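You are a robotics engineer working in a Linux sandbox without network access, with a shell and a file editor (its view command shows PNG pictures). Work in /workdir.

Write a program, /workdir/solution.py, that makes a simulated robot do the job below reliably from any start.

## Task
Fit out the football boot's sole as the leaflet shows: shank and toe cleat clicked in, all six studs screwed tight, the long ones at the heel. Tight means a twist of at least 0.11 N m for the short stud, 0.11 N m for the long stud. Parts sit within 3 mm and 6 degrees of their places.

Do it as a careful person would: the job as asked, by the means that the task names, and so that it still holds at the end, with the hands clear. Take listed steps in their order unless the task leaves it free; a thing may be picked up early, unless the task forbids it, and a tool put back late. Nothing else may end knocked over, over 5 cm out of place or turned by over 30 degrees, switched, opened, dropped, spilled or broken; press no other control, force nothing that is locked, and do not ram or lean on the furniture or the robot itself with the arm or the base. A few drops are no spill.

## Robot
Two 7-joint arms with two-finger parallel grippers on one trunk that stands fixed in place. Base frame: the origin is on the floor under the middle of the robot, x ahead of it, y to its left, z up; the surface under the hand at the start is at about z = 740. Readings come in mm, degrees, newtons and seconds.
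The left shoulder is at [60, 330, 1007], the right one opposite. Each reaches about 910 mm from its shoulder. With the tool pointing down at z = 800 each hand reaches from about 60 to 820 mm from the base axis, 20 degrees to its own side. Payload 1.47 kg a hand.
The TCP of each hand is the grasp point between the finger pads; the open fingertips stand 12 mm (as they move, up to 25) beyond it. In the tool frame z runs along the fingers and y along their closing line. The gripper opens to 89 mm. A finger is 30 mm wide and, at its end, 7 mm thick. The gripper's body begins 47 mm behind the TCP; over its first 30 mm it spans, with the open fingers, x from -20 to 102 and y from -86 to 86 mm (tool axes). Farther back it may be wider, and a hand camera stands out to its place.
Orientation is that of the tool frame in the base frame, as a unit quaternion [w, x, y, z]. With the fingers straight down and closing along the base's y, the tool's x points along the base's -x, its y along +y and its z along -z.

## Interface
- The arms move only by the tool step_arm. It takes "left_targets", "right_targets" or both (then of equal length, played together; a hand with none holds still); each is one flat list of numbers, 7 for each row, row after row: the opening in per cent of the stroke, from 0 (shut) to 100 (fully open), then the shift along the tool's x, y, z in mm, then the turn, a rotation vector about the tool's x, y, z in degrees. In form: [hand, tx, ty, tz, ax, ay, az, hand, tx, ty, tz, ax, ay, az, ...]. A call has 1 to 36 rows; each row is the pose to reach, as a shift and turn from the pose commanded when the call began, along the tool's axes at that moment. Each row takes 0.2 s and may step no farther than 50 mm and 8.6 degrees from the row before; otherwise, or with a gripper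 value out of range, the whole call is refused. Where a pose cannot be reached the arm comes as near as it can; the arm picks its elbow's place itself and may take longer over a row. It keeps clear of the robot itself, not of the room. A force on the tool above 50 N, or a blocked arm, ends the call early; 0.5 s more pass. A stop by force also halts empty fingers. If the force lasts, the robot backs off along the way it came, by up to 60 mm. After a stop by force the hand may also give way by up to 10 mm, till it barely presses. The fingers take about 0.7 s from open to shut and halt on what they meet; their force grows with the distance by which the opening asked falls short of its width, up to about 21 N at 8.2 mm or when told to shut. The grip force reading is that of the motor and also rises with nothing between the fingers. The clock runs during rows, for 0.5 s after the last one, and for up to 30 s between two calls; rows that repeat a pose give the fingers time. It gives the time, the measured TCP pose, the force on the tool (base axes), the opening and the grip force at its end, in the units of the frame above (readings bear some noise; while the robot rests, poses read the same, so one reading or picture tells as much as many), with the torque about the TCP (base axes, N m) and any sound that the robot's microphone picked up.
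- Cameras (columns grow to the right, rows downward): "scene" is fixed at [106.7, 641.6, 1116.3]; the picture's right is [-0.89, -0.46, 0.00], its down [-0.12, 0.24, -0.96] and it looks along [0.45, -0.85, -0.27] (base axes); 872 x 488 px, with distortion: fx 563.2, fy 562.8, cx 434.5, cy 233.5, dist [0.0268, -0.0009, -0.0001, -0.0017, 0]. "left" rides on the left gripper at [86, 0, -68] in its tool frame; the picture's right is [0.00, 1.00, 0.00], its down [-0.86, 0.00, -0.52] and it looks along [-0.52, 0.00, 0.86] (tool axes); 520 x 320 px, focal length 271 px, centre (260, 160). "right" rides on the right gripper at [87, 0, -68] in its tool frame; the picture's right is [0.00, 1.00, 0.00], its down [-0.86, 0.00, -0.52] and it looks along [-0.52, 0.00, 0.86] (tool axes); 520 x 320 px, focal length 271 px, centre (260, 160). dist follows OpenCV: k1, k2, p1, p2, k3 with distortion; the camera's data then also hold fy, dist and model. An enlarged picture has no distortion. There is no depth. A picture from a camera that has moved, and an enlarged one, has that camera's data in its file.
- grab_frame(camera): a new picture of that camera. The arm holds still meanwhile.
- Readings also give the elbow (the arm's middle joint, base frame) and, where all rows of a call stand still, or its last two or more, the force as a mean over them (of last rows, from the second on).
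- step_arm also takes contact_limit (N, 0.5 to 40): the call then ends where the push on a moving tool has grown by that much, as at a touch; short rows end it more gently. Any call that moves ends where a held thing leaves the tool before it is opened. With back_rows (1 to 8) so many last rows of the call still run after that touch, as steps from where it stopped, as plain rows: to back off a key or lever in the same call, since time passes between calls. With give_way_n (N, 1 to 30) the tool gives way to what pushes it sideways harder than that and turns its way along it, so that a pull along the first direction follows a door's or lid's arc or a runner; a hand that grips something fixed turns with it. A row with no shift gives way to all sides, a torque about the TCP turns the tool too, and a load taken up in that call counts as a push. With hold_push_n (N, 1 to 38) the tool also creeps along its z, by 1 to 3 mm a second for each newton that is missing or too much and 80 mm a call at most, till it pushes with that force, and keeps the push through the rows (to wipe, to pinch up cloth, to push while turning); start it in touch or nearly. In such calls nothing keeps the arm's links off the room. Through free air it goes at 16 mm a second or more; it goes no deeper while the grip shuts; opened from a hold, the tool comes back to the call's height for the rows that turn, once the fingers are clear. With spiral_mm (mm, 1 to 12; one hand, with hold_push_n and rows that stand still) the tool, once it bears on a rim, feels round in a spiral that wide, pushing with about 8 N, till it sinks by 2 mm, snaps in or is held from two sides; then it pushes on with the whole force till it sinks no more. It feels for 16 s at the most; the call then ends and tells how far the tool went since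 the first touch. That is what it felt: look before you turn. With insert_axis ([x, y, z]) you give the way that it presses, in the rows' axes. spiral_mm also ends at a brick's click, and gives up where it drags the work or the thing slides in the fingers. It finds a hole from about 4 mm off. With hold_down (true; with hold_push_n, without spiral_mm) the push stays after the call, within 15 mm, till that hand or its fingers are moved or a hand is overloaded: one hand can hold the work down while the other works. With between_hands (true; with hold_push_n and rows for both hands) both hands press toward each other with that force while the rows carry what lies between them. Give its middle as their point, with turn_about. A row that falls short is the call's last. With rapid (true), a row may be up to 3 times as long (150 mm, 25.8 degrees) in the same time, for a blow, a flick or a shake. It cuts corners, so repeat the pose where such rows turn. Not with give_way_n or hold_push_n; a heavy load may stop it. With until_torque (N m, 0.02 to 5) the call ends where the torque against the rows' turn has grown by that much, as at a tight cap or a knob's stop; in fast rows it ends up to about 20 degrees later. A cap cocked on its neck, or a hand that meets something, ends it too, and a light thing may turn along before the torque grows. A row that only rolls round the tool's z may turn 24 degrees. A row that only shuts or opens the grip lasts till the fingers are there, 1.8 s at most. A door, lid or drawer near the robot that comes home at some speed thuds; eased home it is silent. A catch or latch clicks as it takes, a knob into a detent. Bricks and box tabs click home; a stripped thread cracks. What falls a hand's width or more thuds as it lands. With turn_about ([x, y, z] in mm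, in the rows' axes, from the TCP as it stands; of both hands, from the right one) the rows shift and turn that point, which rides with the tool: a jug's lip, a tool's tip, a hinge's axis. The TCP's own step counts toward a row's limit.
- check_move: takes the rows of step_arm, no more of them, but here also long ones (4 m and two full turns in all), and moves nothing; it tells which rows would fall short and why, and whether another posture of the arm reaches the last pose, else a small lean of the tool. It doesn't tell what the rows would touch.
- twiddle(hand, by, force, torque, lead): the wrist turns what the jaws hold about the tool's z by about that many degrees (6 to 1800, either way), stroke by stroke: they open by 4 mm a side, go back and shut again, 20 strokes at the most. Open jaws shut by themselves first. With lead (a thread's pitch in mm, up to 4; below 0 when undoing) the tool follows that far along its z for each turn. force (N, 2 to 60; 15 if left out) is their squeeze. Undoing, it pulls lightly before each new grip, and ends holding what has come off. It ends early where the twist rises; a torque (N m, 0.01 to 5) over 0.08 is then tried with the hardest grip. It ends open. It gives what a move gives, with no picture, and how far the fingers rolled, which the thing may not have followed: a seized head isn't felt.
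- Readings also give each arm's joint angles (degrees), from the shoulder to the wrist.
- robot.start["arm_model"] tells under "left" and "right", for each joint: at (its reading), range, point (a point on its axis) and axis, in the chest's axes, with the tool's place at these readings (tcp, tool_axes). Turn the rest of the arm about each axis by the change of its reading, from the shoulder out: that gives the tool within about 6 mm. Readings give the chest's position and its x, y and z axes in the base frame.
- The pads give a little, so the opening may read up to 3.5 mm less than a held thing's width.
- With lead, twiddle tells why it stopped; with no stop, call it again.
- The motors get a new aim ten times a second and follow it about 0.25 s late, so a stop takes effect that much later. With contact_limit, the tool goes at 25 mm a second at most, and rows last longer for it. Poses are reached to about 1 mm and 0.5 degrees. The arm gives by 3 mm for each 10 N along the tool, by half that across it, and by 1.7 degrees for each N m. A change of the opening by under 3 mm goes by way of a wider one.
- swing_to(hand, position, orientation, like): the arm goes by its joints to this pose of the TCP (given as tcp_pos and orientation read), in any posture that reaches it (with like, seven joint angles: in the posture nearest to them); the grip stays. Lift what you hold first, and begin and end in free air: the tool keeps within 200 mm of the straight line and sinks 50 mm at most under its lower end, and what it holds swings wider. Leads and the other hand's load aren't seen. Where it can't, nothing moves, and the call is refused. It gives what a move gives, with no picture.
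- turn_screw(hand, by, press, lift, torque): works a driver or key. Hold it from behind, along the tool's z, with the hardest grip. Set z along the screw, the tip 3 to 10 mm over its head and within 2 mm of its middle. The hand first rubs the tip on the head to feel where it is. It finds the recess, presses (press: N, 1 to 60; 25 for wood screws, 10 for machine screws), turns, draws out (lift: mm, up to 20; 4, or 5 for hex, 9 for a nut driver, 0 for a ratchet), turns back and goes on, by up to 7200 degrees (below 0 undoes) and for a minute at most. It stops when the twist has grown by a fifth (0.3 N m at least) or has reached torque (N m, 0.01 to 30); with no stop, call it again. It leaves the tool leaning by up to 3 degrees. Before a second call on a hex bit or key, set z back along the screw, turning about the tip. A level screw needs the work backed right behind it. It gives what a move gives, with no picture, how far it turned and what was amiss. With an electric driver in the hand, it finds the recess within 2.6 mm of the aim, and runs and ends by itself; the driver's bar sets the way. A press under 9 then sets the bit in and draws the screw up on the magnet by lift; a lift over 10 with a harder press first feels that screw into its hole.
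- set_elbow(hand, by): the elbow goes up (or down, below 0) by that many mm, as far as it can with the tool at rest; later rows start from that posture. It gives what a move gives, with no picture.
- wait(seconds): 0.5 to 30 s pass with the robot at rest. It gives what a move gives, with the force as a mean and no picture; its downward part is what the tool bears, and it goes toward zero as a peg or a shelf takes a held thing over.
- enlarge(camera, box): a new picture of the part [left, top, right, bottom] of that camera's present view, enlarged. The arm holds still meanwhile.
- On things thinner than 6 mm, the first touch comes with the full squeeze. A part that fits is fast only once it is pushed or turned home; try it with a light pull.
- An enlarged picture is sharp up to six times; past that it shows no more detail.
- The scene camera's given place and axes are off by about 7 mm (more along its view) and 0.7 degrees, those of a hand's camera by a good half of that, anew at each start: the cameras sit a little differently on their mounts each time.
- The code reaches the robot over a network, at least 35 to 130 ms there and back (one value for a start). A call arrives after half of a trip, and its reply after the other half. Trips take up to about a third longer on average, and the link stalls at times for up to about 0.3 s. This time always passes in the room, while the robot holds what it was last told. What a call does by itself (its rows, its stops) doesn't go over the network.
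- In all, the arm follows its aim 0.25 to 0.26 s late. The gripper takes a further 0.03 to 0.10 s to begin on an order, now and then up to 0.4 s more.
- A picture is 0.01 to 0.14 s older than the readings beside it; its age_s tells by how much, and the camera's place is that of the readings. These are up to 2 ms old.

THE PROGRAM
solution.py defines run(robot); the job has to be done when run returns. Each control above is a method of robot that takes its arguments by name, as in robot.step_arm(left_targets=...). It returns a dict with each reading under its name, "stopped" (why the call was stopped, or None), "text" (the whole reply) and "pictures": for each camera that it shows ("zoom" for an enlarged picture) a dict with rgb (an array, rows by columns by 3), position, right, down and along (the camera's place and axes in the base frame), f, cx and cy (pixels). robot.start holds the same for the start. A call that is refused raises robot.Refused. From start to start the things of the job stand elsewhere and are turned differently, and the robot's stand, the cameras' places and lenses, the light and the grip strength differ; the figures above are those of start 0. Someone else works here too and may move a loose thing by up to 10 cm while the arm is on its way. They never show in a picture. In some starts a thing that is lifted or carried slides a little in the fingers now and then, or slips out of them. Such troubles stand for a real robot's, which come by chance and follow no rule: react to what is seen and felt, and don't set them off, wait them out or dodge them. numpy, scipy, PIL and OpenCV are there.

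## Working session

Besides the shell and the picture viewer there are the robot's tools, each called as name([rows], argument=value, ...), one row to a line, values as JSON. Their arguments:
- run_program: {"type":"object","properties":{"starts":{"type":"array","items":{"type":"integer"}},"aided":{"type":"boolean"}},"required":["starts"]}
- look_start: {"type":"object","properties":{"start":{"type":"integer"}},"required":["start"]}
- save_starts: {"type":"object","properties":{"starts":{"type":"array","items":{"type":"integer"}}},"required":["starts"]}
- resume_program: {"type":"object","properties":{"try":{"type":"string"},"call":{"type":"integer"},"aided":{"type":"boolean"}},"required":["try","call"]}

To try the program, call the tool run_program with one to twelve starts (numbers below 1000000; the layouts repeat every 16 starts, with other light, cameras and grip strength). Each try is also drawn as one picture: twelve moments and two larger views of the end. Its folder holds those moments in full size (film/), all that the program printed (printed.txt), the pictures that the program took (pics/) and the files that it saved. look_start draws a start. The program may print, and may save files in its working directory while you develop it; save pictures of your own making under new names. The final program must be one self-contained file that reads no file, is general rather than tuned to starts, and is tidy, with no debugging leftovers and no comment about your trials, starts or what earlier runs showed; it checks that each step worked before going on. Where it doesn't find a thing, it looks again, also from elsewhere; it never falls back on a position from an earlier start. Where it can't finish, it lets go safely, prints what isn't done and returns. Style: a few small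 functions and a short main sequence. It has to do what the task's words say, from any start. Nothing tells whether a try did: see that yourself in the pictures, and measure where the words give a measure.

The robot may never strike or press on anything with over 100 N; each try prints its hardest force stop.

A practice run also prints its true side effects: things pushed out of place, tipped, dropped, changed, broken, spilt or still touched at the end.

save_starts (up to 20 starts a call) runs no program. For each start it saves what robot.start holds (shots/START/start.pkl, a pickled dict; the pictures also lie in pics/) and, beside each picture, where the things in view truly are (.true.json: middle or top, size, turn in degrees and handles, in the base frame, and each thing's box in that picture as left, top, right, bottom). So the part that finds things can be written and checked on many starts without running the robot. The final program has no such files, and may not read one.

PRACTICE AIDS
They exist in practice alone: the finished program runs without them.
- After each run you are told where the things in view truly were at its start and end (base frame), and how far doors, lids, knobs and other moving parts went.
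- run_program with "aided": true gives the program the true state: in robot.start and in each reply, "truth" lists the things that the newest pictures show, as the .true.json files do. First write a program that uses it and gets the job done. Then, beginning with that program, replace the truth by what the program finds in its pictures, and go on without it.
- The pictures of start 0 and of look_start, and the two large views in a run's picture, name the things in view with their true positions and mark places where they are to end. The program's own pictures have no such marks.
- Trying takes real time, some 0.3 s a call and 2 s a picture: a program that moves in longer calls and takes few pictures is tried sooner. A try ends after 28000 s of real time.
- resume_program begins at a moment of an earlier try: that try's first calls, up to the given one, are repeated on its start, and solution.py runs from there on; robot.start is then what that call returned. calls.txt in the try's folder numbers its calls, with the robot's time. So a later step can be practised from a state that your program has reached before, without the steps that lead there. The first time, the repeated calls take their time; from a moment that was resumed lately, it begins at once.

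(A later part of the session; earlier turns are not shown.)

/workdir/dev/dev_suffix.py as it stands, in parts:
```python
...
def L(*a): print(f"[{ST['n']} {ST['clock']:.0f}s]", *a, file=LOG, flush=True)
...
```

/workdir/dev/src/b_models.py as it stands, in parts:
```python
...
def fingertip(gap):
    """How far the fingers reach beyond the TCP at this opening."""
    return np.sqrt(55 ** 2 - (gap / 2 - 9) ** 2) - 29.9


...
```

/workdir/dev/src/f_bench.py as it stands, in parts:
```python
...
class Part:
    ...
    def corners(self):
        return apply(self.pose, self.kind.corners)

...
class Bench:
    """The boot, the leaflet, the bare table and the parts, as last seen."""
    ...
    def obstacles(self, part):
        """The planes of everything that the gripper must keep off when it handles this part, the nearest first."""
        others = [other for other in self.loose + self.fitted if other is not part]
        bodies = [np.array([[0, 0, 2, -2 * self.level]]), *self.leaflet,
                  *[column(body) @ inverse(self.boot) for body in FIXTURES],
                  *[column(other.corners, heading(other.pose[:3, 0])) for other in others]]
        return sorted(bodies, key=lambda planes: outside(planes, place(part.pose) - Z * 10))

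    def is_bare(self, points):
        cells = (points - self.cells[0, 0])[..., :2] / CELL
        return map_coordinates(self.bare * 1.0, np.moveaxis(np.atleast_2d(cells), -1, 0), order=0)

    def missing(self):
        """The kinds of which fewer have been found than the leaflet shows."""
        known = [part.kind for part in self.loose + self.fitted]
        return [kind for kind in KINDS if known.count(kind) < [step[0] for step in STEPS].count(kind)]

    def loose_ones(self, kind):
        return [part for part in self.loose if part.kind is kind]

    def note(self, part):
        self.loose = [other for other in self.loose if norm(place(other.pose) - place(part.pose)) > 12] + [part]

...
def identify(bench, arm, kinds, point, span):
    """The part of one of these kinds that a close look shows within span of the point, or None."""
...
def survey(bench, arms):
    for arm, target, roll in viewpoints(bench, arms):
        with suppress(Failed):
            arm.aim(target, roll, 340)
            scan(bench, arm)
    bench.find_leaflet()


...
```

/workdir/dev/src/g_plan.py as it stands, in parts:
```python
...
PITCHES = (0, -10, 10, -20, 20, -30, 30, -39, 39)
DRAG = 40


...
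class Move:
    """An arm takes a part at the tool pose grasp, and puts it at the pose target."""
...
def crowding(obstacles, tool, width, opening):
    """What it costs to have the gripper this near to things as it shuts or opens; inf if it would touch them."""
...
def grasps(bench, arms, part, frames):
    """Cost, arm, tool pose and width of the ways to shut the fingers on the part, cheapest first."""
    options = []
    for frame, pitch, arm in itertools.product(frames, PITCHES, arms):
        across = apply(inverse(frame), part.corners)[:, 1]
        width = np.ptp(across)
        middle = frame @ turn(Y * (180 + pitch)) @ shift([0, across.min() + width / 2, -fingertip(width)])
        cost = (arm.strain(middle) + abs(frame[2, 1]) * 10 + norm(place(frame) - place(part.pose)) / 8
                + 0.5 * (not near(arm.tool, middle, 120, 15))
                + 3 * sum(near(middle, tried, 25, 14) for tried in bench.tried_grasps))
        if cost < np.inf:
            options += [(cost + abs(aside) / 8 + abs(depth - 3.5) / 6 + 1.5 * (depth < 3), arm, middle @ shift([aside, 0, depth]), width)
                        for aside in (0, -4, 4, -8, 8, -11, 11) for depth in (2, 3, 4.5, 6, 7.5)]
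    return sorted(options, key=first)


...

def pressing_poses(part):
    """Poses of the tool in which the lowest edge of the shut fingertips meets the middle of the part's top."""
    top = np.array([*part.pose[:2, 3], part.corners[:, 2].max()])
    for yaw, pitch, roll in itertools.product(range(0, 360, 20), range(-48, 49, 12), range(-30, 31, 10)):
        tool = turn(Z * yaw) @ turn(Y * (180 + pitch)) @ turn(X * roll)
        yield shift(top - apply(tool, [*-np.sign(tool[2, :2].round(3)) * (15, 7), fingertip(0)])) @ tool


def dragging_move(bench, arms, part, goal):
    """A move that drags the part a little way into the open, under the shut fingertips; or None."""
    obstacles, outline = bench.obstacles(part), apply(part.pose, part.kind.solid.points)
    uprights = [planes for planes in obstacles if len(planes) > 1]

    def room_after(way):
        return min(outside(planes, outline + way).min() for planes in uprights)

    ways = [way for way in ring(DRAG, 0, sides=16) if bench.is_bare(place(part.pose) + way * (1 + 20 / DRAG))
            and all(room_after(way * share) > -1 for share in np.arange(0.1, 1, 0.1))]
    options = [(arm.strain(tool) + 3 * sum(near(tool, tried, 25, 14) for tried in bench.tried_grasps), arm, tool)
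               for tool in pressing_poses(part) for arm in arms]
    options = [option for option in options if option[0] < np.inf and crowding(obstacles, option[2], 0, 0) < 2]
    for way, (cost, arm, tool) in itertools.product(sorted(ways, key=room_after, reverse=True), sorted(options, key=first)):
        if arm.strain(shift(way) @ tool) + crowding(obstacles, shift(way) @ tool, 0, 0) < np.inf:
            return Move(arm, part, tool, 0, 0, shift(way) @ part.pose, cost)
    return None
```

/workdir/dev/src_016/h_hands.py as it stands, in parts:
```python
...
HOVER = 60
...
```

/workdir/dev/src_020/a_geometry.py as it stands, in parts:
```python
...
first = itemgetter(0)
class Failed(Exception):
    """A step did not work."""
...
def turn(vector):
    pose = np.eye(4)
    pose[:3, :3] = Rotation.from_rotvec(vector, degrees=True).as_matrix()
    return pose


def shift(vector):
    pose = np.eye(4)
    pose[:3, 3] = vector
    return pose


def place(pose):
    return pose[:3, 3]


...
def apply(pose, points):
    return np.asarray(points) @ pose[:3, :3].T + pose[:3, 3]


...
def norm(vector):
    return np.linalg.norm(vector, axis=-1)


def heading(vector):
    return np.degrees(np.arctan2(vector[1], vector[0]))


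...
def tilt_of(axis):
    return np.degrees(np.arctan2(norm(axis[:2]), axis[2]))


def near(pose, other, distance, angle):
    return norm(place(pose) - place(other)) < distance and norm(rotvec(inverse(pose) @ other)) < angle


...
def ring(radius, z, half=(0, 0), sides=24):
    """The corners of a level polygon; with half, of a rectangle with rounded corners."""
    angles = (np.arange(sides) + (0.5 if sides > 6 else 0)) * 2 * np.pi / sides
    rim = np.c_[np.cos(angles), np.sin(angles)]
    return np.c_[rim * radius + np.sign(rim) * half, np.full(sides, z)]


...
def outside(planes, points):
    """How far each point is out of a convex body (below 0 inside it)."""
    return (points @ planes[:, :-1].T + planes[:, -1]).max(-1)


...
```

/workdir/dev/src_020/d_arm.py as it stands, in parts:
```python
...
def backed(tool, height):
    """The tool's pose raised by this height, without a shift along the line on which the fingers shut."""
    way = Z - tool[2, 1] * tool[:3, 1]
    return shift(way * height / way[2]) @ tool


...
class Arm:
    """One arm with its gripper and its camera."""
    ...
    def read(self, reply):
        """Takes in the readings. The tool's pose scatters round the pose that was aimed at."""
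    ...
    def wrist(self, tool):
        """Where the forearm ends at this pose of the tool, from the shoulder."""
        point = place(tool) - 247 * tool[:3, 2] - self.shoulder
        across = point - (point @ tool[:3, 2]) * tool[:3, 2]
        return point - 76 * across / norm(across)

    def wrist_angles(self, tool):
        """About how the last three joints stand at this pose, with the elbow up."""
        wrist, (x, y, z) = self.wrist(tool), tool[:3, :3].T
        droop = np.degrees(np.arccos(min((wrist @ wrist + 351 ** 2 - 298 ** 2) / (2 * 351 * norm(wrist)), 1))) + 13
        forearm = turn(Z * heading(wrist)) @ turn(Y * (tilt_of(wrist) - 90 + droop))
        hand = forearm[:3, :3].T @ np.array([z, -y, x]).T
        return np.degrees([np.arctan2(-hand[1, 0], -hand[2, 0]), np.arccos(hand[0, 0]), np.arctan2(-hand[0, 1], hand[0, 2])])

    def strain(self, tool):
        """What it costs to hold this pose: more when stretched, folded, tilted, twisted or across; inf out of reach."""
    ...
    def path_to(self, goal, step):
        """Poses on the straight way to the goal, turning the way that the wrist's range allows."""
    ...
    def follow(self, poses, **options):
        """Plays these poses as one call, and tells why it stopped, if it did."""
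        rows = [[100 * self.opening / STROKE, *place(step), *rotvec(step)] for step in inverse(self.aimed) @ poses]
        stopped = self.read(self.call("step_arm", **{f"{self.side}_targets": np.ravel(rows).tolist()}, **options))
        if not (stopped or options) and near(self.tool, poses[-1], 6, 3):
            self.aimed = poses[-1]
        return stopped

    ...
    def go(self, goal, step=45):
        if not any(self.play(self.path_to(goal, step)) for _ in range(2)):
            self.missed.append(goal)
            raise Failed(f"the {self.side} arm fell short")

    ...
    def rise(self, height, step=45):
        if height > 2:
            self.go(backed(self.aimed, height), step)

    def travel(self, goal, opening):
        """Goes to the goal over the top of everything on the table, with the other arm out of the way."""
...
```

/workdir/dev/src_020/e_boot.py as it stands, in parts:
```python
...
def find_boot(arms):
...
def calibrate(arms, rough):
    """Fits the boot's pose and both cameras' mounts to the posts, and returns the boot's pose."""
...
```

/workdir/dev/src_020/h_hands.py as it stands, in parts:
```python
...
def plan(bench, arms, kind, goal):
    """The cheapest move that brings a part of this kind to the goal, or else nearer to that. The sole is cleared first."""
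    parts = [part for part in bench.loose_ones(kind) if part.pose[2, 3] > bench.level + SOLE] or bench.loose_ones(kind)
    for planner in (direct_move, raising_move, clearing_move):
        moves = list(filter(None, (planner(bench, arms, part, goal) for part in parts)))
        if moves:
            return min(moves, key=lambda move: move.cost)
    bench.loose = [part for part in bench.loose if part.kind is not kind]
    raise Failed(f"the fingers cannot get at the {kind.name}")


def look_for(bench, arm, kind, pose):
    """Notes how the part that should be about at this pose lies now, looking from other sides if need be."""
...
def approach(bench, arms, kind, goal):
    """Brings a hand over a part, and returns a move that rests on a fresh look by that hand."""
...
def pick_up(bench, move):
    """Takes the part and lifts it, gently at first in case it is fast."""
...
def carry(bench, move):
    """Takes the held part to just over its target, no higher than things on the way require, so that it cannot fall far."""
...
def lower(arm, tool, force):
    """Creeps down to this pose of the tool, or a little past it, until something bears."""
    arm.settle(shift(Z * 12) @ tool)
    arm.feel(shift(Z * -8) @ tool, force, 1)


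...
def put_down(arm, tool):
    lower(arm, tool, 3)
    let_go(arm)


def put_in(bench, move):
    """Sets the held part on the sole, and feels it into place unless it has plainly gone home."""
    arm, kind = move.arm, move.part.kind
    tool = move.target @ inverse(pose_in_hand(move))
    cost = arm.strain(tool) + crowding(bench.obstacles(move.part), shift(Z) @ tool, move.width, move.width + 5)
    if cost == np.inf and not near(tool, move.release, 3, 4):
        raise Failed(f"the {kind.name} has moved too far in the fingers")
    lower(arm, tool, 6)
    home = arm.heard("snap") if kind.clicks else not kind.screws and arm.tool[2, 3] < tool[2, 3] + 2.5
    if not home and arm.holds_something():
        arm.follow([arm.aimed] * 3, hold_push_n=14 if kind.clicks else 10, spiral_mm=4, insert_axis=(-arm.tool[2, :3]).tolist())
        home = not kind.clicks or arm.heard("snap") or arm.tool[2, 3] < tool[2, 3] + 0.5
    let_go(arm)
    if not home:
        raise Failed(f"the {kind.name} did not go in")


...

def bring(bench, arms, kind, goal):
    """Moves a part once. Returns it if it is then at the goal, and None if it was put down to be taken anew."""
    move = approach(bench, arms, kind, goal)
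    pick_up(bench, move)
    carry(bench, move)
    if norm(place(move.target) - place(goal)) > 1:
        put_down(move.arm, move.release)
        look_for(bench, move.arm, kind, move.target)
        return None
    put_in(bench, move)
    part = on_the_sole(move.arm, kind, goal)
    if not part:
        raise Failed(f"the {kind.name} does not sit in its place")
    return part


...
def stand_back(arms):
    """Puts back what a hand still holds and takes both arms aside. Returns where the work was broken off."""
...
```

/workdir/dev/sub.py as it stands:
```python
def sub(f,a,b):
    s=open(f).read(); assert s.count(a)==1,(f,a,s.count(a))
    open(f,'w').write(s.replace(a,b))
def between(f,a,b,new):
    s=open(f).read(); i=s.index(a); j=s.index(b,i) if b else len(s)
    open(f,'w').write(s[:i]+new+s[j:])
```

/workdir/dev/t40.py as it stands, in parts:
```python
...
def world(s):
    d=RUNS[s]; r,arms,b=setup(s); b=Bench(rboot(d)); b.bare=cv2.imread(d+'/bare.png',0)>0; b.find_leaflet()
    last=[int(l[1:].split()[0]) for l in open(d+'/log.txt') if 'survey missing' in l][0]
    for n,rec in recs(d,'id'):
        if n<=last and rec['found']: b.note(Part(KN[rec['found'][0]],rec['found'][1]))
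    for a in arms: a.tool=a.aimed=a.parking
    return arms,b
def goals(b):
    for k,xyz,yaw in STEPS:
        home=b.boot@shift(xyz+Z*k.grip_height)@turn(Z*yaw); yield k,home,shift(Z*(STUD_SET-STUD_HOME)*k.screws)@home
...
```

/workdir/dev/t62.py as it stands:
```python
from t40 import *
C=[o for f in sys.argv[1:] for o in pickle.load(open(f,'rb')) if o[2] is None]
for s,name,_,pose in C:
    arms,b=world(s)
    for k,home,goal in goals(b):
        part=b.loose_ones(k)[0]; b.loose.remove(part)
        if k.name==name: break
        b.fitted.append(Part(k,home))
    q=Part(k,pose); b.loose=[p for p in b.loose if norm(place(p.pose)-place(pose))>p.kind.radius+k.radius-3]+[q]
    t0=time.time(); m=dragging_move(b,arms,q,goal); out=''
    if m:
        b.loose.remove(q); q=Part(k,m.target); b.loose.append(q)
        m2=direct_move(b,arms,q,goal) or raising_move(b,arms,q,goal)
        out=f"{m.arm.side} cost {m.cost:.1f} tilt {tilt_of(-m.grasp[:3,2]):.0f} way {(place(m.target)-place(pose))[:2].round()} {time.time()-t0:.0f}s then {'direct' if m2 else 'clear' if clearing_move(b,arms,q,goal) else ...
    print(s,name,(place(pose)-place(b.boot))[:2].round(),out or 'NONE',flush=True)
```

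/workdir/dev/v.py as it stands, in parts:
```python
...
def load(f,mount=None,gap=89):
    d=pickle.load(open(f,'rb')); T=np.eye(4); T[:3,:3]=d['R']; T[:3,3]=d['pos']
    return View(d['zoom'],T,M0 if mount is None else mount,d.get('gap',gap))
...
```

View /workdir/dev/o.png

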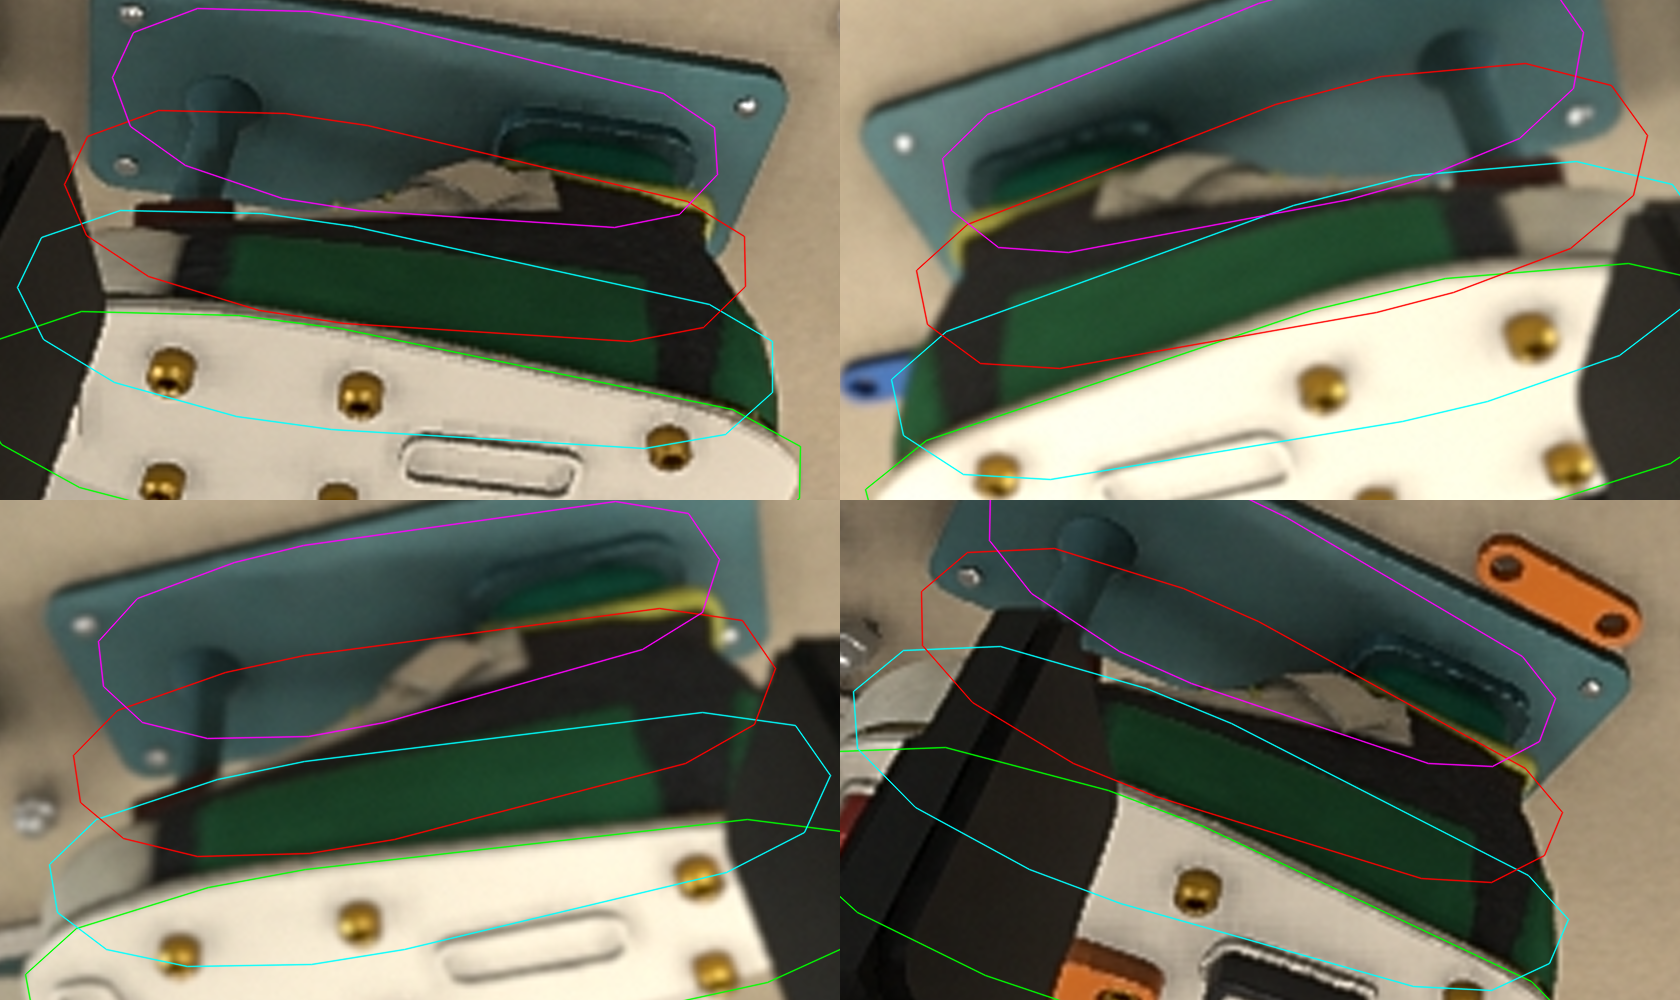

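```bash
cd /workdir/dev; export OMP_NUM_THREADS=1 OPENBLAS_NUM_THREADS=1; cat > t65.py <<'E'
from t40 import *
C=[o for f in ('mc0.pkl','mc8.pkl') for o in pickle.load(open(f,'rb')) if o[2] is None]
for i in (2,3,9,15,21,22,23,30):
    s,name,_,pose=C[i]
    arms,b=world(s)
    for k,home,goal in goals(b):
        part=b.loose_ones(k)[0]; b.loose.remove(part)
        if k.name==name: break
        b.fitted.append(Part(k,home))
    q=Part(k,pose); b.loose=[p for p in b.loose if norm(place(p.pose)-place(pose))>p.kind.radius+k.radius-3]+[q]
    obs=b.obstacles(q); T=[t for t in pressing_poses(q) if crowding(obs,t,0,0)<2]; T2=[t for t in pressing_poses(q) if crowding(obs,t,0,0)<np.inf]
    print(s,name,(place(pose)-place(b.boot))[:2].round(),len(T),len(T2))
    for t in T2[::max(len(T2)//5,1)]:
        print('   tilt %.0f leanhead %.0f xhead %.0f'%(tilt_of(-t[:3,2]),heading(-t[:3,2]),heading(t[:3,0])),[(a.side[0],round(a.strain(t),1),a.wrist_angles(t).round().tolist(),round(norm(a.wrist(t))),round(norm((a.wrist(t)+a.shoulder-a.other.shoulder)[:2]))) for a in arms])
E
python3 t65.py | sed 's/np.float64//g'
```

```text
3 toe cleat [61. 61.] 0 0
3 toe cleat [61. 12.] 0 0
5 short stud [-60. -19.] 0 0
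8 short stud [63. 23.] 0 2
   tilt 55 leanhead 42 xhead -100 [('l', (4.8), [40.0, 85.0, -123.0], 554, 780), ('r', inf, [1.0, 130.0, -154.0], 755, 592)]
   tilt 55 leanhead -42 xhead 100 [('l', inf, [-7.0, 130.0, 147.0], 690, 618), ('r', (4.8), [-47.0, 84.0, 115.0], 581, 713)]
12 short stud [-63. -11.] 2 2
   tilt 55 leanhead 138 xhead -80 [('l', inf, [179.0, 64.0, 156.0], 267, 538), ('r', inf, [55.0, 69.0, -174.0], 466, 291)]
   tilt 55 leanhead -138 xhead 80 [('l', inf, [-58.0, 66.0, 177.0], 432, 321), ('r', inf, [179.0, 61.0, -156.0], 289, 522)]
13 shank [269. 126.] 0 0
13 forefoot rail [-61.  42.] 0 1
   tilt 55 leanhead -138 xhead 80 [('l', inf, [-55.0, 69.0, 174.0], 477, 284), ('r', inf, [-179.0, 66.0, -156.0], 269, 539)]
15 short stud [63. -9.] 0 0
```

```bash
cd /workdir/dev; export OMP_NUM_THREADS=1 OPENBLAS_NUM_THREADS=1; python3 - <<'E'
from sub import *
sub('src/g_plan.py','range(0, 360, 20), range(-48, 49, 12), range(-30, 31, 10)','range(0, 360, 15), range(-40, 41, 10), range(-48, 49, 8)')
E
sed -i "s/m2=direct_move(b,arms,q,goal) or raising_move(b,arms,q,goal)/t1=time.time(); m2=direct_move(b,arms,q,goal) or raising_move(b,arms,q,goal)/; s/{time.time()-t0:.0f}s then/{t1-t0:.0f}s then/" t62.py
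(timeout 560 python3 t62.py mc0.pkl > o1.txt 2>&1 &  timeout 560 python3 t62.py mc8.pkl > o2.txt 2>&1; wait); cat o1.txt o2.txt
```

```text
0 short stud [ -85. -227.] right cost 0.1 tilt 0 way [-33. -22.] 8s then direct
1 toe cleat [67. 60.] left cost 2.9 tilt 41 way [39. -8.] 6s then direct
3 toe cleat [61. 61.] left cost 5.0 tilt 59 way [ 22. -33.] 5s then clear
3 toe cleat [61. 12.] right cost 5.3 tilt 59 way [ 33. -22.] 4s then clear
3 toe cleat [66. 43.] left cost 3.4 tilt 49 way [39. -8.] 4s then direct
3 short stud [ -64. -109.] right cost 1.8 tilt 26 way [-22.  33.] 8s then direct
3 short stud [ -8. -95.] right cost 2.8 tilt 40 way [-39.  -8.] 6s then clear
4 short stud [ 21. -96.] right cost 2.2 tilt 32 way [ 33. -22.] 7s then direct
4 short stud [ -4. -94.] right cost 2.8 tilt 40 way [-39.  -8.] 6s then direct
5 short stud [-60. -19.] left cost 2.9 tilt 41 way [-22.  33.] 4s then direct
5 short stud [-60. -17.] right cost 2.8 tilt 41 way [-22.  33.] 5s then direct
7 toe cleat [ 72. 136.] left cost 2.7 tilt 40 way [39. -8.] 4s then clear
7 toe cleat [92. 90.] left cost 4.4 tilt 51 way [22. 33.] 3s then clear
8 forefoot rail [85. 55.] left cost 1.7 tilt 24 way [33. 22.] 5s then direct
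8 short stud [64. 23.] left cost 2.9 tilt 41 way [39. -8.] 6s then direct
8 short stud [63. 23.] left cost 2.9 tilt 41 way [39. -8.] 5s then direct
8 short stud [65. 18.] left cost 2.9 tilt 41 way [39. -8.] 5s then clear
8 short stud [65. 10.] left cost 3.0 tilt 41 way [39. -8.] 5s then direct
11 toe cleat [ 64. 139.] left cost 2.6 tilt 38 way [39.  8.] 5s then direct
11 toe cleat [ 63. 137.] left cost 2.6 tilt 38 way [39.  8.] 6s then direct
11 toe cleat [ 62. 125.] left cost 3.2 tilt 43 way [39.  8.] 5s then direct
12 short stud [-63. -11.] left cost 2.8 tilt 41 way [-39.   8.] 6s then direct
13 shank [269. 126.] left cost 4.7 tilt 49 way [ 8. 39.] 3s then clear
13 forefoot rail [-61.  42.] right cost 2.9 tilt 41 way [-39.  -8.] 5s then clear
13 forefoot rail [-67.  73.] right cost 2.5 tilt 33 way [-39.  -8.] 7s then direct
13 forefoot rail [-61.  39.] right cost 3.0 tilt 41 way [-39.  -8.] 6s then clear
13 short stud [ 91. -20.] right cost 2.2 tilt 31 way [ -8. -39.] 4s then clear
13 short stud [116. -56.] right cost 4.0 tilt 46 way [-39.  -8.] 4s then direct
13 short stud [ 80. -28.] right cost 1.9 tilt 26 way [  8. -39.] 3s then direct
14 toe cleat [69. 84.] left cost 3.6 tilt 49 way [39. -8.] 3s then direct
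15 short stud [63. -9.] right cost 2.9 tilt 41 way [39.  8.] 4s then direct
```

```bash
cd /workdir/dev; export OMP_NUM_THREADS=1 OPENBLAS_NUM_THREADS=1; python3 - <<'E'
from sub import *
between('src/g_plan.py','def dragging_move',None,'''def ways_out(bench, part):
    """The shifts by which the part can slide over the bare table, those that end with the most room first."""
    obstacles, outline = [planes for planes in bench.obstacles(part) if len(planes) > 1], apply(part.pose, part.kind.solid.points)

    def room_after(way):
        return min(outside(planes, outline + way).min() for planes in obstacles)

    ways = [way for way in ring(40, 0, sides=16) if bench.is_bare(place(part.pose) + 1.5 * way)
            and all(room_after(way * step / 10) > -1 for step in range(1, 11))]
    return sorted(ways, key=room_after, reverse=True)


def dragging_move(bench, arms, part, goal):
    """A move that drags the part a little way into the open, under the shut fingertips; or None."""
    obstacles = bench.obstacles(part)

    def clear(tool):
        return all(crowding(obstacles, backed(tool, rise), 0, 0) < 2 for rise in (0, HOVER, 2 * HOVER))

    options = sorted(((arm.strain(tool) + bench.tried_before(tool), arm, tool)
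                      for tool in filter(clear, pressing_poses(part)) for arm in arms), key=first)
    for way, (cost, arm, tool) in itertools.product(ways_out(bench, part), options):
        if cost + arm.strain(shift(way) @ tool) < np.inf and clear(shift(way) @ tool):
            return Move(arm, part, tool, 0, 0, shift(way) @ part.pose, cost)
    return None
''')
sub('src/g_plan.py','DRAG = 40\n','')
sub('src/g_plan.py','''                + 0.5 * (not near(arm.tool, middle, 120, 15))
                + 3 * sum(near(middle, tried, 25, 14) for tried in bench.tried_grasps))''','''                + 0.5 * (not near(arm.tool, middle, 120, 15)) + bench.tried_before(middle))''')
sub('src/f_bench.py','''    def missing(self):''','''    def tried_before(self, grasp):
        """What it costs to try a grasp like those that have not brought the present part home."""
        return 3 * sum(near(grasp, tried, 25, 14) for tried in self.tried_grasps)

    def missing(self):''')
sub('src/h_hands.py','(direct_move, raising_move, clearing_move):','(direct_move, raising_move, clearing_move, dragging_move):')
sub('src/h_hands.py','''def put_in(bench, move):''','''def drag(bench, move):
    """Presses lightly on the part with the shut fingertips, and draws it along the table."""
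    arm = move.arm
    arm.travel(backed(move.grasp, HOVER), 0)
    bench.loose.remove(move.part)
    bench.tried_grasps.append(move.grasp)
    lower(arm, move.grasp, 3)
    arm.go(shift(place(move.release) - place(move.grasp) - Z) @ arm.aimed, 3)
    arm.rise(HOVER, 15)


def put_in(bench, move):''')
E
cat > x_drag.py <<'E'


def run(robot):
    arms = left, right = Arm(robot, "left"), Arm(robot, "right")
    left.other, right.other = right, left
    bench = Bench(calibrate(arms, find_boot(arms)))
    survey(bench, arms)
    pp0 = pressing_poses
    for i, part in enumerate(list(bench.loose)):
        try:
            lean = (40, 25, 40, 0)[i % 4]
            globals()['pressing_poses'] = lambda p: [t for t in pp0(p) if tilt_of(-t[:3, 2]) >= lean - 1 and (i % 4 != 0 or abs(t[2, 1]) > 0.6)]
            move = dragging_move(bench, arms, part, None)
            if not move: L('no move', part.kind.name); continue
            arm = move.arm; arm.travel(backed(move.grasp, HOVER), 0); bench.loose.remove(part)
            part = look_for(bench, arm, part.kind, part.pose)
            move = dragging_move(bench, arms, part, None); arm = move.arm
            arm.travel(backed(move.grasp, HOVER), 0); bench.loose.remove(part)
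            lower(arm, move.grasp, 3); way = place(move.release) - place(move.grasp)
            F = []
            if i % 3 == 2:
                arm.follow(arm.path_to(shift(way) @ arm.aimed, 3), hold_push_n=4, insert_axis=(-arm.tool[2, :3]).tolist()); F.append(arm.reply[arm.side + '_force'])
            else:
                p = shift(-Z) @ arm.aimed
                for k in (0, 0.33, 0.66, 1):
                    arm.go(shift(way * k) @ p, 3); F.append(arm.reply[arm.side + '_force'])
            z = arm.tool[2, 3] - move.grasp[2, 3]
            arm.rise(HOVER, 15)
            L('DRAG', part.kind.name, f't{part.tilt:.0f}', 'lean', round(tilt_of(-move.grasp[:3, 2])), 'roll', round(move.grasp[2, 1], 2), 'push' if i % 3 == 2 else 'pos', way, F, round(z, 1))
            new = look_for(bench, arm, part.kind, move.target)
            L('DRAG moved', place(new.pose) - place(part.pose), f't{new.tilt:.0f}')
        except Failed as e:
            L('DRAG failed', e); stand_back(arms)
    stand_back(arms)
E
./build.sh dev x_drag.py
```

```text
1449 lines
```

run_program(starts=[13,3], aided=true)

```text
start 13: the program ran to its end; ended at 759 s after 297 calls; force stops 0; side effects: none; picture: runs/021_start13/film.png
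truly, at the start (base frame, mm): forefoot rail middle [399.0, -41.0, 744.0], turned -103.0 degrees; forefoot rail middle [333.0, 176.0, 744.0], turned -58.0 degrees; heel bridge middle [419.0, 135.0, 744.0], turned -95.0 degrees; arch shank middle [709.0, 123.0, 746.0], turned 159.0 degrees; toe cleat middle [562.0, 185.0, 747.0], turned -106.0 degrees; short stud middle [354.0, -159.0, 750.0], turned 25.0 degrees; short stud middle [392.0, -286.0, 748.0], turned 175.0 degrees; short stud middle [589.0, -168.0, 750.0], turned 41.0 degrees; short stud middle [547.0, -198.0, 750.0], turned -172.0 degrees; long stud middle [339.0, -306.0, 752.0], turned 101.0 degrees; long stud middle [470.0, -382.0, 749.0], turned -20.0 degrees
truly, at the end (base frame, mm): forefoot rail middle [360.0, -33.0, 744.0], turned -103.0 degrees; forefoot rail middle [302.0, 179.0, 744.0], turned -58.0 degrees; heel bridge middle [397.0, 169.0, 744.0], turned -95.0 degrees; arch shank middle [700.0, 162.0, 746.0], turned 159.0 degrees; toe cleat middle [568.0, 223.0, 747.0], turned -105.0 degrees; short stud middle [347.0, -159.0, 749.0], turned 35.0 degrees; short stud middle [372.0, -285.0, 748.0], turned -174.0 degrees; short stud middle [548.0, -204.0, 749.0], turned -172.0 degrees; long stud middle [282.0, -316.0, 749.0], turned 99.0 degrees; long stud middle [480.0, -383.0, 749.0], turned -12.0 degrees

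start 3: the program ran to its end; ended at 659 s after 268 calls; force stops 0; side effects: none; picture: runs/021_start3/film.png
truly, at the start (base frame, mm): forefoot rail middle [487.0, 172.0, 744.0], turned -175.0 degrees; forefoot rail middle [566.0, 270.0, 744.0], turned 68.0 degrees; heel bridge middle [380.0, 201.0, 744.0], turned -104.0 degrees; arch shank middle [580.0, 179.0, 746.0], turned 77.0 degrees; toe cleat middle [603.0, 69.0, 747.0], turned 180.0 degrees; short stud middle [407.0, -133.0, 748.0], turned -31.0 degrees; short stud middle [410.0, -269.0, 750.0], turned 161.0 degrees; short stud middle [464.0, -130.0, 748.0], turned -2.0 degrees; short stud middle [566.0, -155.0, 750.0], turned 7.0 degrees; long stud middle [441.0, -225.0, 762.0], turned -22.0 degrees; long stud middle [646.0, -206.0, 752.0], turned -135.0 degrees
truly, at the end (base frame, mm): forefoot rail middle [479.0, 209.0, 744.0], turned -176.0 degrees; forefoot rail middle [543.0, 304.0, 744.0], turned 68.0 degrees; heel bridge middle [346.0, 209.0, 744.0], turned -104.0 degrees; arch shank middle [602.0, 209.0, 746.0], turned 77.0 degrees; toe cleat middle [623.0, 37.0, 747.0], turned 180.0 degrees; short stud middle [399.0, -129.0, 748.0], turned 149.0 degrees; short stud middle [404.0, -270.0, 749.0], turned 150.0 degrees; short stud middle [454.0, -130.0, 748.0], turned -4.0 degrees; short stud middle [572.0, -158.0, 749.0], turned 10.0 degrees; long stud middle [441.0, -225.0, 762.0], turned -22.0 degrees; long stud middle [651.0, -211.0, 750.0], turned -138.0 degrees
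```

```bash
cd /workdir; grep -h "DRAG\|no move" runs/021_start13/log.txt runs/021_start3/log.txt | cut -c1-230
```

```text
[85 213s] DRAG toe cleat t0 lean 40 roll 0.64 pos [ 7.8 39.2  0. ] [[-0.9, -0.8, 3.6], [0.0, -0.1, 2.9], [0.1, -1.5, 3.0], [0.3, -1.8, 3.0]] -0.8
[86 213s] DRAG moved [ 6.5 39.   0. ] t0
[101 261s] DRAG forefoot rail t0 lean 25 roll -0.26 pos [-39.2   7.8   0. ] [[-0.4, 1.8, 4.7], [-0.9, -0.3, 0.2], [1.1, 0.2, 3.7], [-0.4, -0.2, 0.4]] -0.1
[102 261s] DRAG moved [-30.9   3.6   0. ] t0
[116 293s] DRAG short stud t0 lean 40 roll 0.0 push [-7.8 39.2 -0. ] [[0.6, -0.3, 0.0]] -17.1
[125 315s] DRAG failed the short stud is not where it was expected
[141 357s] DRAG short stud t0 lean 0 roll 0.0 pos [  7.8 -39.2   0. ] [[0.1, -1.1, 3.1], [-0.2, -0.4, 1.4], [-0.1, 0.2, 0.7], [0.0, -0.9, 0.2]] -1.0
[150 375s] DRAG failed the short stud is not where it was expected
[166 408s] DRAG shank t0 lean 40 roll 0.64 pos [-7.8 39.2  0. ] [[-0.5, -0.4, 3.4], [-1.6, -1.3, 4.4], [0.0, 0.1, 3.8], [0.3, -0.6, 2.7]] -1.3
[167 408s] DRAG moved [-9.7 38.8  0. ] t0
[179 445s] DRAG heel bridge t0 lean 24 roll 0.41 push [-22.2  33.3   0. ] [[1.4, -0.8, 3.6]] -0.4
[180 445s] DRAG moved [-22.5  33.2   0. ] t0
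[198 483s] DRAG forefoot rail t0 lean 40 roll 0.0 pos [-39.2   7.8   0. ] [[-0.8, -1.0, 3.3], [1.1, 0.9, 3.4], [0.8, -0.5, 2.8], [1.2, -1.5, 4.8]] 0.6
[199 483s] DRAG moved [-39.1   7.4   0. ] t0
[214 542s] DRAG long stud t0 lean 13 roll -0.14 pos [-39.2  -7.8   0. ] [[0.6, 0.6, 0.1], [-0.5, -0.1, -0.4], [-0.5, 0.2, -0.2], [0.1, 0.0, 0.8]] -9.8
[223 561s] DRAG failed the long stud is not where it was expected
[236 597s] DRAG short stud t90 lean 40 roll -0.64 push [-39.2  -7.8   0. ] [[0.3, -0.6, 1.6]] -2.1
[245 616s] DRAG failed the short stud is not where it was expected
[261 670s] DRAG short stud t0 lean 25 roll 0.26 pos [-39.2  -7.8   0. ] [[-0.2, -0.9, 2.0], [-0.4, 0.3, -0.1], [0.2, -0.2, -1.2], [1.0, 0.3, 0.8]] -1.2
[270 688s] DRAG failed the short stud is not where it was expected
[286 734s] DRAG long stud t104 lean 40 roll 0.0 pos [39.2 -7.8  0. ] [[-1.3, 0.5, 2.9], [-0.1, 0.0, 0.6], [0.1, 0.0, 0.0], [-0.5, 0.4, 0.4]] -1.0
[295 752s] DRAG failed the long stud is not where it was expected
[79 178s] DRAG forefoot rail t0 lean 40 roll 0.64 pos [-22.2  33.3   0. ] [[-0.4, -0.3, 1.7], [0.5, -0.7, 2.4], [0.1, -1.0, 3.9], [1.4, -2.1, 4.9]] -0.7
[80 178s] DRAG moved [-22.6  34.4   0. ] t0
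[95 211s] DRAG forefoot rail t0 lean 24 roll 0.41 pos [-7.8 39.2  0. ] [[-0.7, 1.5, 2.6], [1.3, -1.5, 5.2], [-0.3, -0.7, 2.9], [-0.4, -1.4, 4.9]] -0.7
[96 211s] DRAG moved [-8.1 37.4  0. ] t0
[108 242s] DRAG shank t0 lean 40 roll 0.0 push [22.2 33.3  0. ] [[-1.0, -1.6, 3.2]] 0.3
[109 242s] DRAG moved [21.3 29.9  0. ] t0
[126 300s] DRAG long stud t0 lean 0 roll 0.0 pos [ 22.2 -33.3   0. ] [[-0.6, 0.0, 2.6], [-0.5, -0.3, 0.2], [0.0, 0.2, -0.4], [-0.6, -0.5, -0.5]] 0.3
[138 322s] DRAG failed the long stud is not where it was expected
[154 358s] DRAG toe cleat t0 lean 40 roll 0.64 pos [ 22.2 -33.3   0. ] [[-0.9, 0.3, 3.2], [0.0, 1.7, 2.9], [-0.1, 1.2, 4.5], [-0.3, 0.7, 3.3]] -0.9
[155 358s] DRAG moved [ 19.9 -32.    0. ] t0
[167 399s] DRAG heel bridge t0 lean 24 roll -0.41 push [-39.2   7.8   0. ] [[1.0, 0.7, 3.2]] -0.6
[168 399s] DRAG moved [-35.3   7.5   0. ] t0
[185 437s] DRAG short stud t0 lean 40 roll 0.0 pos [ 33.3 -22.2   0. ] [[-1.1, 0.1, 3.0], [0.0, -0.5, 0.3], [0.4, 0.3, 0.0], [0.0, -0.7, 0.1]] -1.4
[194 456s] DRAG failed the short stud is not where it was expected
[196 463s] no move long stud
[207 505s] DRAG short stud t90 lean 40 roll -0.64 push [-33.3  22.2   0. ] [[0.1, 0.0, 0.8]] -10.1
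[216 524s] DRAG failed the short stud is not where it was expected
[232 566s] DRAG short stud t90 lean 26 roll -0.4 pos [-39.2   7.8   0. ] [[0.5, 0.0, 1.8], [-1.8, 0.5, 3.0], [-0.1, -0.6, 0.3], [-0.5, -0.4, -0.7]] -2.8
[241 585s] DRAG failed the short stud is not where it was expected
[257 632s] DRAG short stud t0 lean 40 roll 0.0 pos [-39.2   7.8   0. ] [[0.8, 0.7, 2.8], [-0.4, -0.4, 0.6], [-0.1, 0.1, -0.4], [-0.2, 0.1, -0.7]] -1.3
[266 652s] DRAG failed the short stud is not where it was expected
```

```bash
cd /workdir/dev; export OMP_NUM_THREADS=1 OPENBLAS_NUM_THREADS=1; python3 - <<'E'
from sub import *
between('src/g_plan.py','def pressing_poses','def ways_out','''def pressing_poses(point):
    """Poses of the tool in which the lowest edge of the shut fingertips is at this point."""
    for yaw, pitch, roll in itertools.product(range(0, 360, 15), range(-40, 41, 10), range(-48, 49, 8)):
        tool = turn(Z * yaw) @ turn(Y * (180 + pitch)) @ turn(X * roll)
        yield shift(point - apply(tool, [*-np.sign(tool[2, :2].round(3)) * (15, 7), fingertip(0)])) @ tool


''')
between('src/g_plan.py','def dragging_move',None,'''def dragging_move(bench, arms, part, goal):
    """A move that drags the part into the open under the shut fingertips, or None. A stud is raked from behind."""
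    obstacles, top = bench.obstacles(part), np.array([*part.pose[:2, 3], part.corners[:, 2].max()])

    def clear(tool):
        return all(crowding(obstacles, backed(tool, rise), 0, 0) < 2 for rise in (-4, HOVER, 2 * HOVER))

    for behind, way in itertools.product((0.2, 0.1, 0) if part.kind.screws else (0,), ways_out(bench, part)[:5]):
        tools = [tool for tool in pressing_poses(top - behind * way) if clear(tool) and clear(shift(way) @ tool)]
        costs = [(arm.strain(tool) + arm.strain(shift(way) @ tool) + bench.tried_before(tool), arm, tool)
                 for tool in tools for arm in arms]
        cost, arm, tool = min(costs, key=first, default=(np.inf, None, None))
        if cost < np.inf:
            return Move(arm, part, tool, 0, 0, shift(way) @ part.pose, cost)
    return None
''')
between('src/h_hands.py','def bring','    put_in(bench, move)','''def bring(bench, arms, kind, goal):
    """Moves a part once. Returns it if it is then at the goal, and None if it was left on the table to be taken anew."""
    move = approach(bench, arms, kind, goal)
    if norm(place(move.target) - place(goal)) > 1:
        (lay_aside if move.width else drag)(bench, move)
        look_for(bench, move.arm, kind, move.target)
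        return None
    pick_up(bench, move)
    carry(bench, move)
''')
sub('src/h_hands.py','''def drag(bench, move):''','''def lay_aside(bench, move):
    pick_up(bench, move)
    carry(bench, move)
    put_down(move.arm, move.release)


def drag(bench, move):''')
E
python3 - <<'E'
s=open('x_drag.py').read()
s=s.replace("enumerate(list(bench.loose))","enumerate([p for p in bench.loose if p.kind.screws and p.pose[2, 3] < 755])").replace("if i % 3 == 2:","if False:").replace("'push' if i % 3 == 2 else 'pos'","'pos'").replace("(40, 25, 40, 0)","(40, 25, 40, 30)").replace("i % 4 != 0 or","i % 2 != 0 or")
s=s.replace("new = look_for(bench, arm, part.kind, move.target)","new = identify(bench, arm, [part.kind], place(move.target), 40)\n            if not new: raise Failed('lost')\n            bench.note(new)")
open('x_drag.py','w').write(s)
E
./build.sh dev x_drag.py; (timeout 400 python3 t62.py mc0.pkl > o1.txt 2>&1 &  timeout 400 python3 t62.py mc8.pkl > o2.txt 2>&1; wait); cat o1.txt o2.txt
```

```text
1458 lines
0 short stud [ -85. -227.] right cost 1.4 tilt 10 way [-33. -22.] 9s then direct
1 toe cleat [67. 60.] left cost 6.8 tilt 49 way [39. -8.] 2s then direct
3 toe cleat [61. 61.] NONE
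3 toe cleat [61. 12.] NONE
3 toe cleat [66. 43.] left cost 8.5 tilt 49 way [39. -8.] 1s then direct
3 short stud [ -64. -109.] right cost 3.5 tilt 26 way [-22.  33.] 9s then direct
3 short stud [ -8. -95.] right cost 5.6 tilt 41 way [-39.  -8.] 2s then clear
4 short stud [ 21. -96.] right cost 5.7 tilt 41 way [ 33. -22.] 2s then direct
4 short stud [ -4. -94.] right cost 5.7 tilt 41 way [-39.  -8.] 2s then direct
5 short stud [-60. -19.] NONE
5 short stud [-60. -17.] left cost 6.7 tilt 49 way [-22.  33.] 13s then direct
7 toe cleat [ 72. 136.] left cost 6.5 tilt 41 way [39. -8.] 4s then clear
7 toe cleat [92. 90.] left cost 10.2 tilt 51 way [22. 33.] 4s then clear
8 forefoot rail [85. 55.] left cost 3.8 tilt 26 way [33. 22.] 3s then direct
8 short stud [64. 23.] left cost 7.5 tilt 48 way [  8. -39.] 4s then direct
8 short stud [63. 23.] left cost 7.6 tilt 48 way [  8. -39.] 9s then direct
8 short stud [65. 18.] left cost 7.7 tilt 48 way [  8. -39.] 5s then clear
8 short stud [65. 10.] left cost 10.9 tilt 44 way [ 33. -22.] 12s then clear
11 toe cleat [ 64. 139.] left cost 5.5 tilt 40 way [39.  8.] 5s then direct
11 toe cleat [ 63. 137.] left cost 5.5 tilt 40 way [39.  8.] 4s then direct
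11 toe cleat [ 62. 125.] left cost 6.6 tilt 48 way [39.  8.] 2s then direct
12 short stud [-63. -11.] left cost 6.6 tilt 48 way [-22.  33.] 8s then direct
13 shank [269. 126.] NONE
13 forefoot rail [-61.  42.] left cost 6.4 tilt 44 way [-39.  -8.] 1s then clear
13 forefoot rail [-67.  73.] left cost 5.6 tilt 41 way [-39.  -8.] 2s then direct
13 forefoot rail [-61.  39.] left cost 6.5 tilt 44 way [-39.  -8.] 1s then clear
13 short stud [ 91. -20.] right cost 4.4 tilt 31 way [ -8. -39.] 12s then clear
13 short stud [116. -56.] right cost 4.4 tilt 30 way [-33. -22.] 6s then direct
13 short stud [ 80. -28.] right cost 5.3 tilt 37 way [ -8. -39.] 7s then direct
14 toe cleat [69. 84.] left cost 10.9 tilt 48 way [33. 22.] 6s then direct
15 short stud [63. -9.] right cost 8.7 tilt 48 way [39.  8.] 10s then direct
```

run_program(starts=[13,3,12], aided=true)

```text
start 13: the program ran to its end; ended at 508 s after 167 calls; force stops 1, the hardest at 50 N; side effects: none; picture: runs/022_start13/film.png
truly, at the start (base frame, mm): forefoot rail middle [399.0, -41.0, 744.0], turned -103.0 degrees; forefoot rail middle [333.0, 176.0, 744.0], turned -58.0 degrees; heel bridge middle [419.0, 135.0, 744.0], turned -95.0 degrees; arch shank middle [709.0, 123.0, 746.0], turned 159.0 degrees; toe cleat middle [562.0, 185.0, 747.0], turned -106.0 degrees; short stud middle [354.0, -159.0, 750.0], turned 25.0 degrees; short stud middle [392.0, -286.0, 748.0], turned 175.0 degrees; short stud middle [589.0, -168.0, 750.0], turned 41.0 degrees; short stud middle [547.0, -198.0, 750.0], turned -172.0 degrees; long stud middle [339.0, -306.0, 752.0], turned 101.0 degrees; long stud middle [470.0, -382.0, 749.0], turned -20.0 degrees
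truly, at the end (base frame, mm): forefoot rail middle [399.0, -41.0, 744.0], turned -103.0 degrees; forefoot rail middle [333.0, 176.0, 744.0], turned -58.0 degrees; heel bridge middle [419.0, 135.0, 744.0], turned -95.0 degrees; arch shank middle [709.0, 123.0, 746.0], turned 159.0 degrees; toe cleat middle [562.0, 185.0, 747.0], turned -106.0 degrees; short stud middle [339.0, -159.0, 748.0], turned 100.0 degrees; short stud middle [392.0, -284.0, 748.0], turned 176.0 degrees; short stud middle [551.0, -219.0, 749.0], turned -172.0 degrees; long stud middle [318.0, -298.0, 748.0], turned 120.0 degrees; long stud middle [440.0, -391.0, 748.0], turned -142.0 degrees

start 3: the program ran to its end; ended at 394 s after 152 calls; force stops 0; side effects: none; picture: runs/022_start3/film.png
truly, at the start (base frame, mm): forefoot rail middle [487.0, 172.0, 744.0], turned -175.0 degrees; forefoot rail middle [566.0, 270.0, 744.0], turned 68.0 degrees; heel bridge middle [380.0, 201.0, 744.0], turned -104.0 degrees; arch shank middle [580.0, 179.0, 746.0], turned 77.0 degrees; toe cleat middle [603.0, 69.0, 747.0], turned 180.0 degrees; short stud middle [407.0, -133.0, 748.0], turned -31.0 degrees; short stud middle [410.0, -269.0, 750.0], turned 161.0 degrees; short stud middle [464.0, -130.0, 748.0], turned -2.0 degrees; short stud middle [566.0, -155.0, 750.0], turned 7.0 degrees; long stud middle [441.0, -225.0, 762.0], turned -22.0 degrees; long stud middle [646.0, -206.0, 752.0], turned -135.0 degrees
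truly, at the end (base frame, mm): forefoot rail middle [487.0, 172.0, 744.0], turned -175.0 degrees; forefoot rail middle [566.0, 270.0, 744.0], turned 68.0 degrees; heel bridge middle [380.0, 201.0, 744.0], turned -104.0 degrees; arch shank middle [580.0, 179.0, 746.0], turned 77.0 degrees; toe cleat middle [603.0, 69.0, 747.0], turned 180.0 degrees; short stud middle [389.0, -123.0, 748.0], turned 147.0 degrees; short stud middle [394.0, -270.0, 748.0], turned 81.0 degrees; short stud middle [486.0, -129.0, 748.0], turned -179.0 degrees; short stud middle [581.0, -148.0, 748.0], turned -85.0 degrees; long stud middle [441.0, -225.0, 762.0], turned -22.0 degrees; long stud middle [658.0, -220.0, 748.0], turned -139.0 degrees

start 12: the program ran to its end; ended at 448 s after 152 calls; force stops 0; side effects: none; picture: runs/022_start12/film.png
truly, at the start (base frame, mm): forefoot rail middle [347.0, 145.0, 744.0], turned -144.0 degrees; forefoot rail middle [585.0, 212.0, 744.0], turned -150.0 degrees; heel bridge middle [413.0, 229.0, 744.0], turned -113.0 degrees; arch shank middle [610.0, 307.0, 746.0], turned -166.0 degrees; toe cleat middle [666.0, 278.0, 747.0], turned 39.0 degrees; short stud middle [353.0, -10.0, 750.0], turned -120.0 degrees; short stud middle [411.0, -252.0, 750.0], turned -105.0 degrees; short stud middle [415.0, -46.0, 750.0], turned -8.0 degrees; short stud middle [489.0, -175.0, 760.0], turned -39.0 degrees; long stud middle [350.0, -169.0, 752.0], turned 76.0 degrees; long stud middle [529.0, -228.0, 749.0], turned -62.0 degrees
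truly, at the end (base frame, mm): forefoot rail middle [347.0, 145.0, 744.0], turned -144.0 degrees; forefoot rail middle [585.0, 212.0, 744.0], turned -150.0 degrees; heel bridge middle [413.0, 229.0, 744.0], turned -113.0 degrees; arch shank middle [610.0, 307.0, 746.0], turned -166.0 degrees; toe cleat middle [666.0, 278.0, 747.0], turned 39.0 degrees; short stud middle [327.0, 6.0, 750.0], turned -119.0 degrees; short stud middle [395.0, -252.0, 748.0], turned -72.0 degrees; short stud middle [401.0, -51.0, 748.0], turned -66.0 degrees; short stud middle [489.0, -175.0, 760.0], turned -39.0 degrees; long stud middle [343.0, -168.0, 750.0], turned 77.0 degrees; long stud middle [552.0, -212.0, 749.0], turned -20.0 degrees; red scrap tray middle [525.0, 740.0, 760.0], turned -90.0 degrees
```

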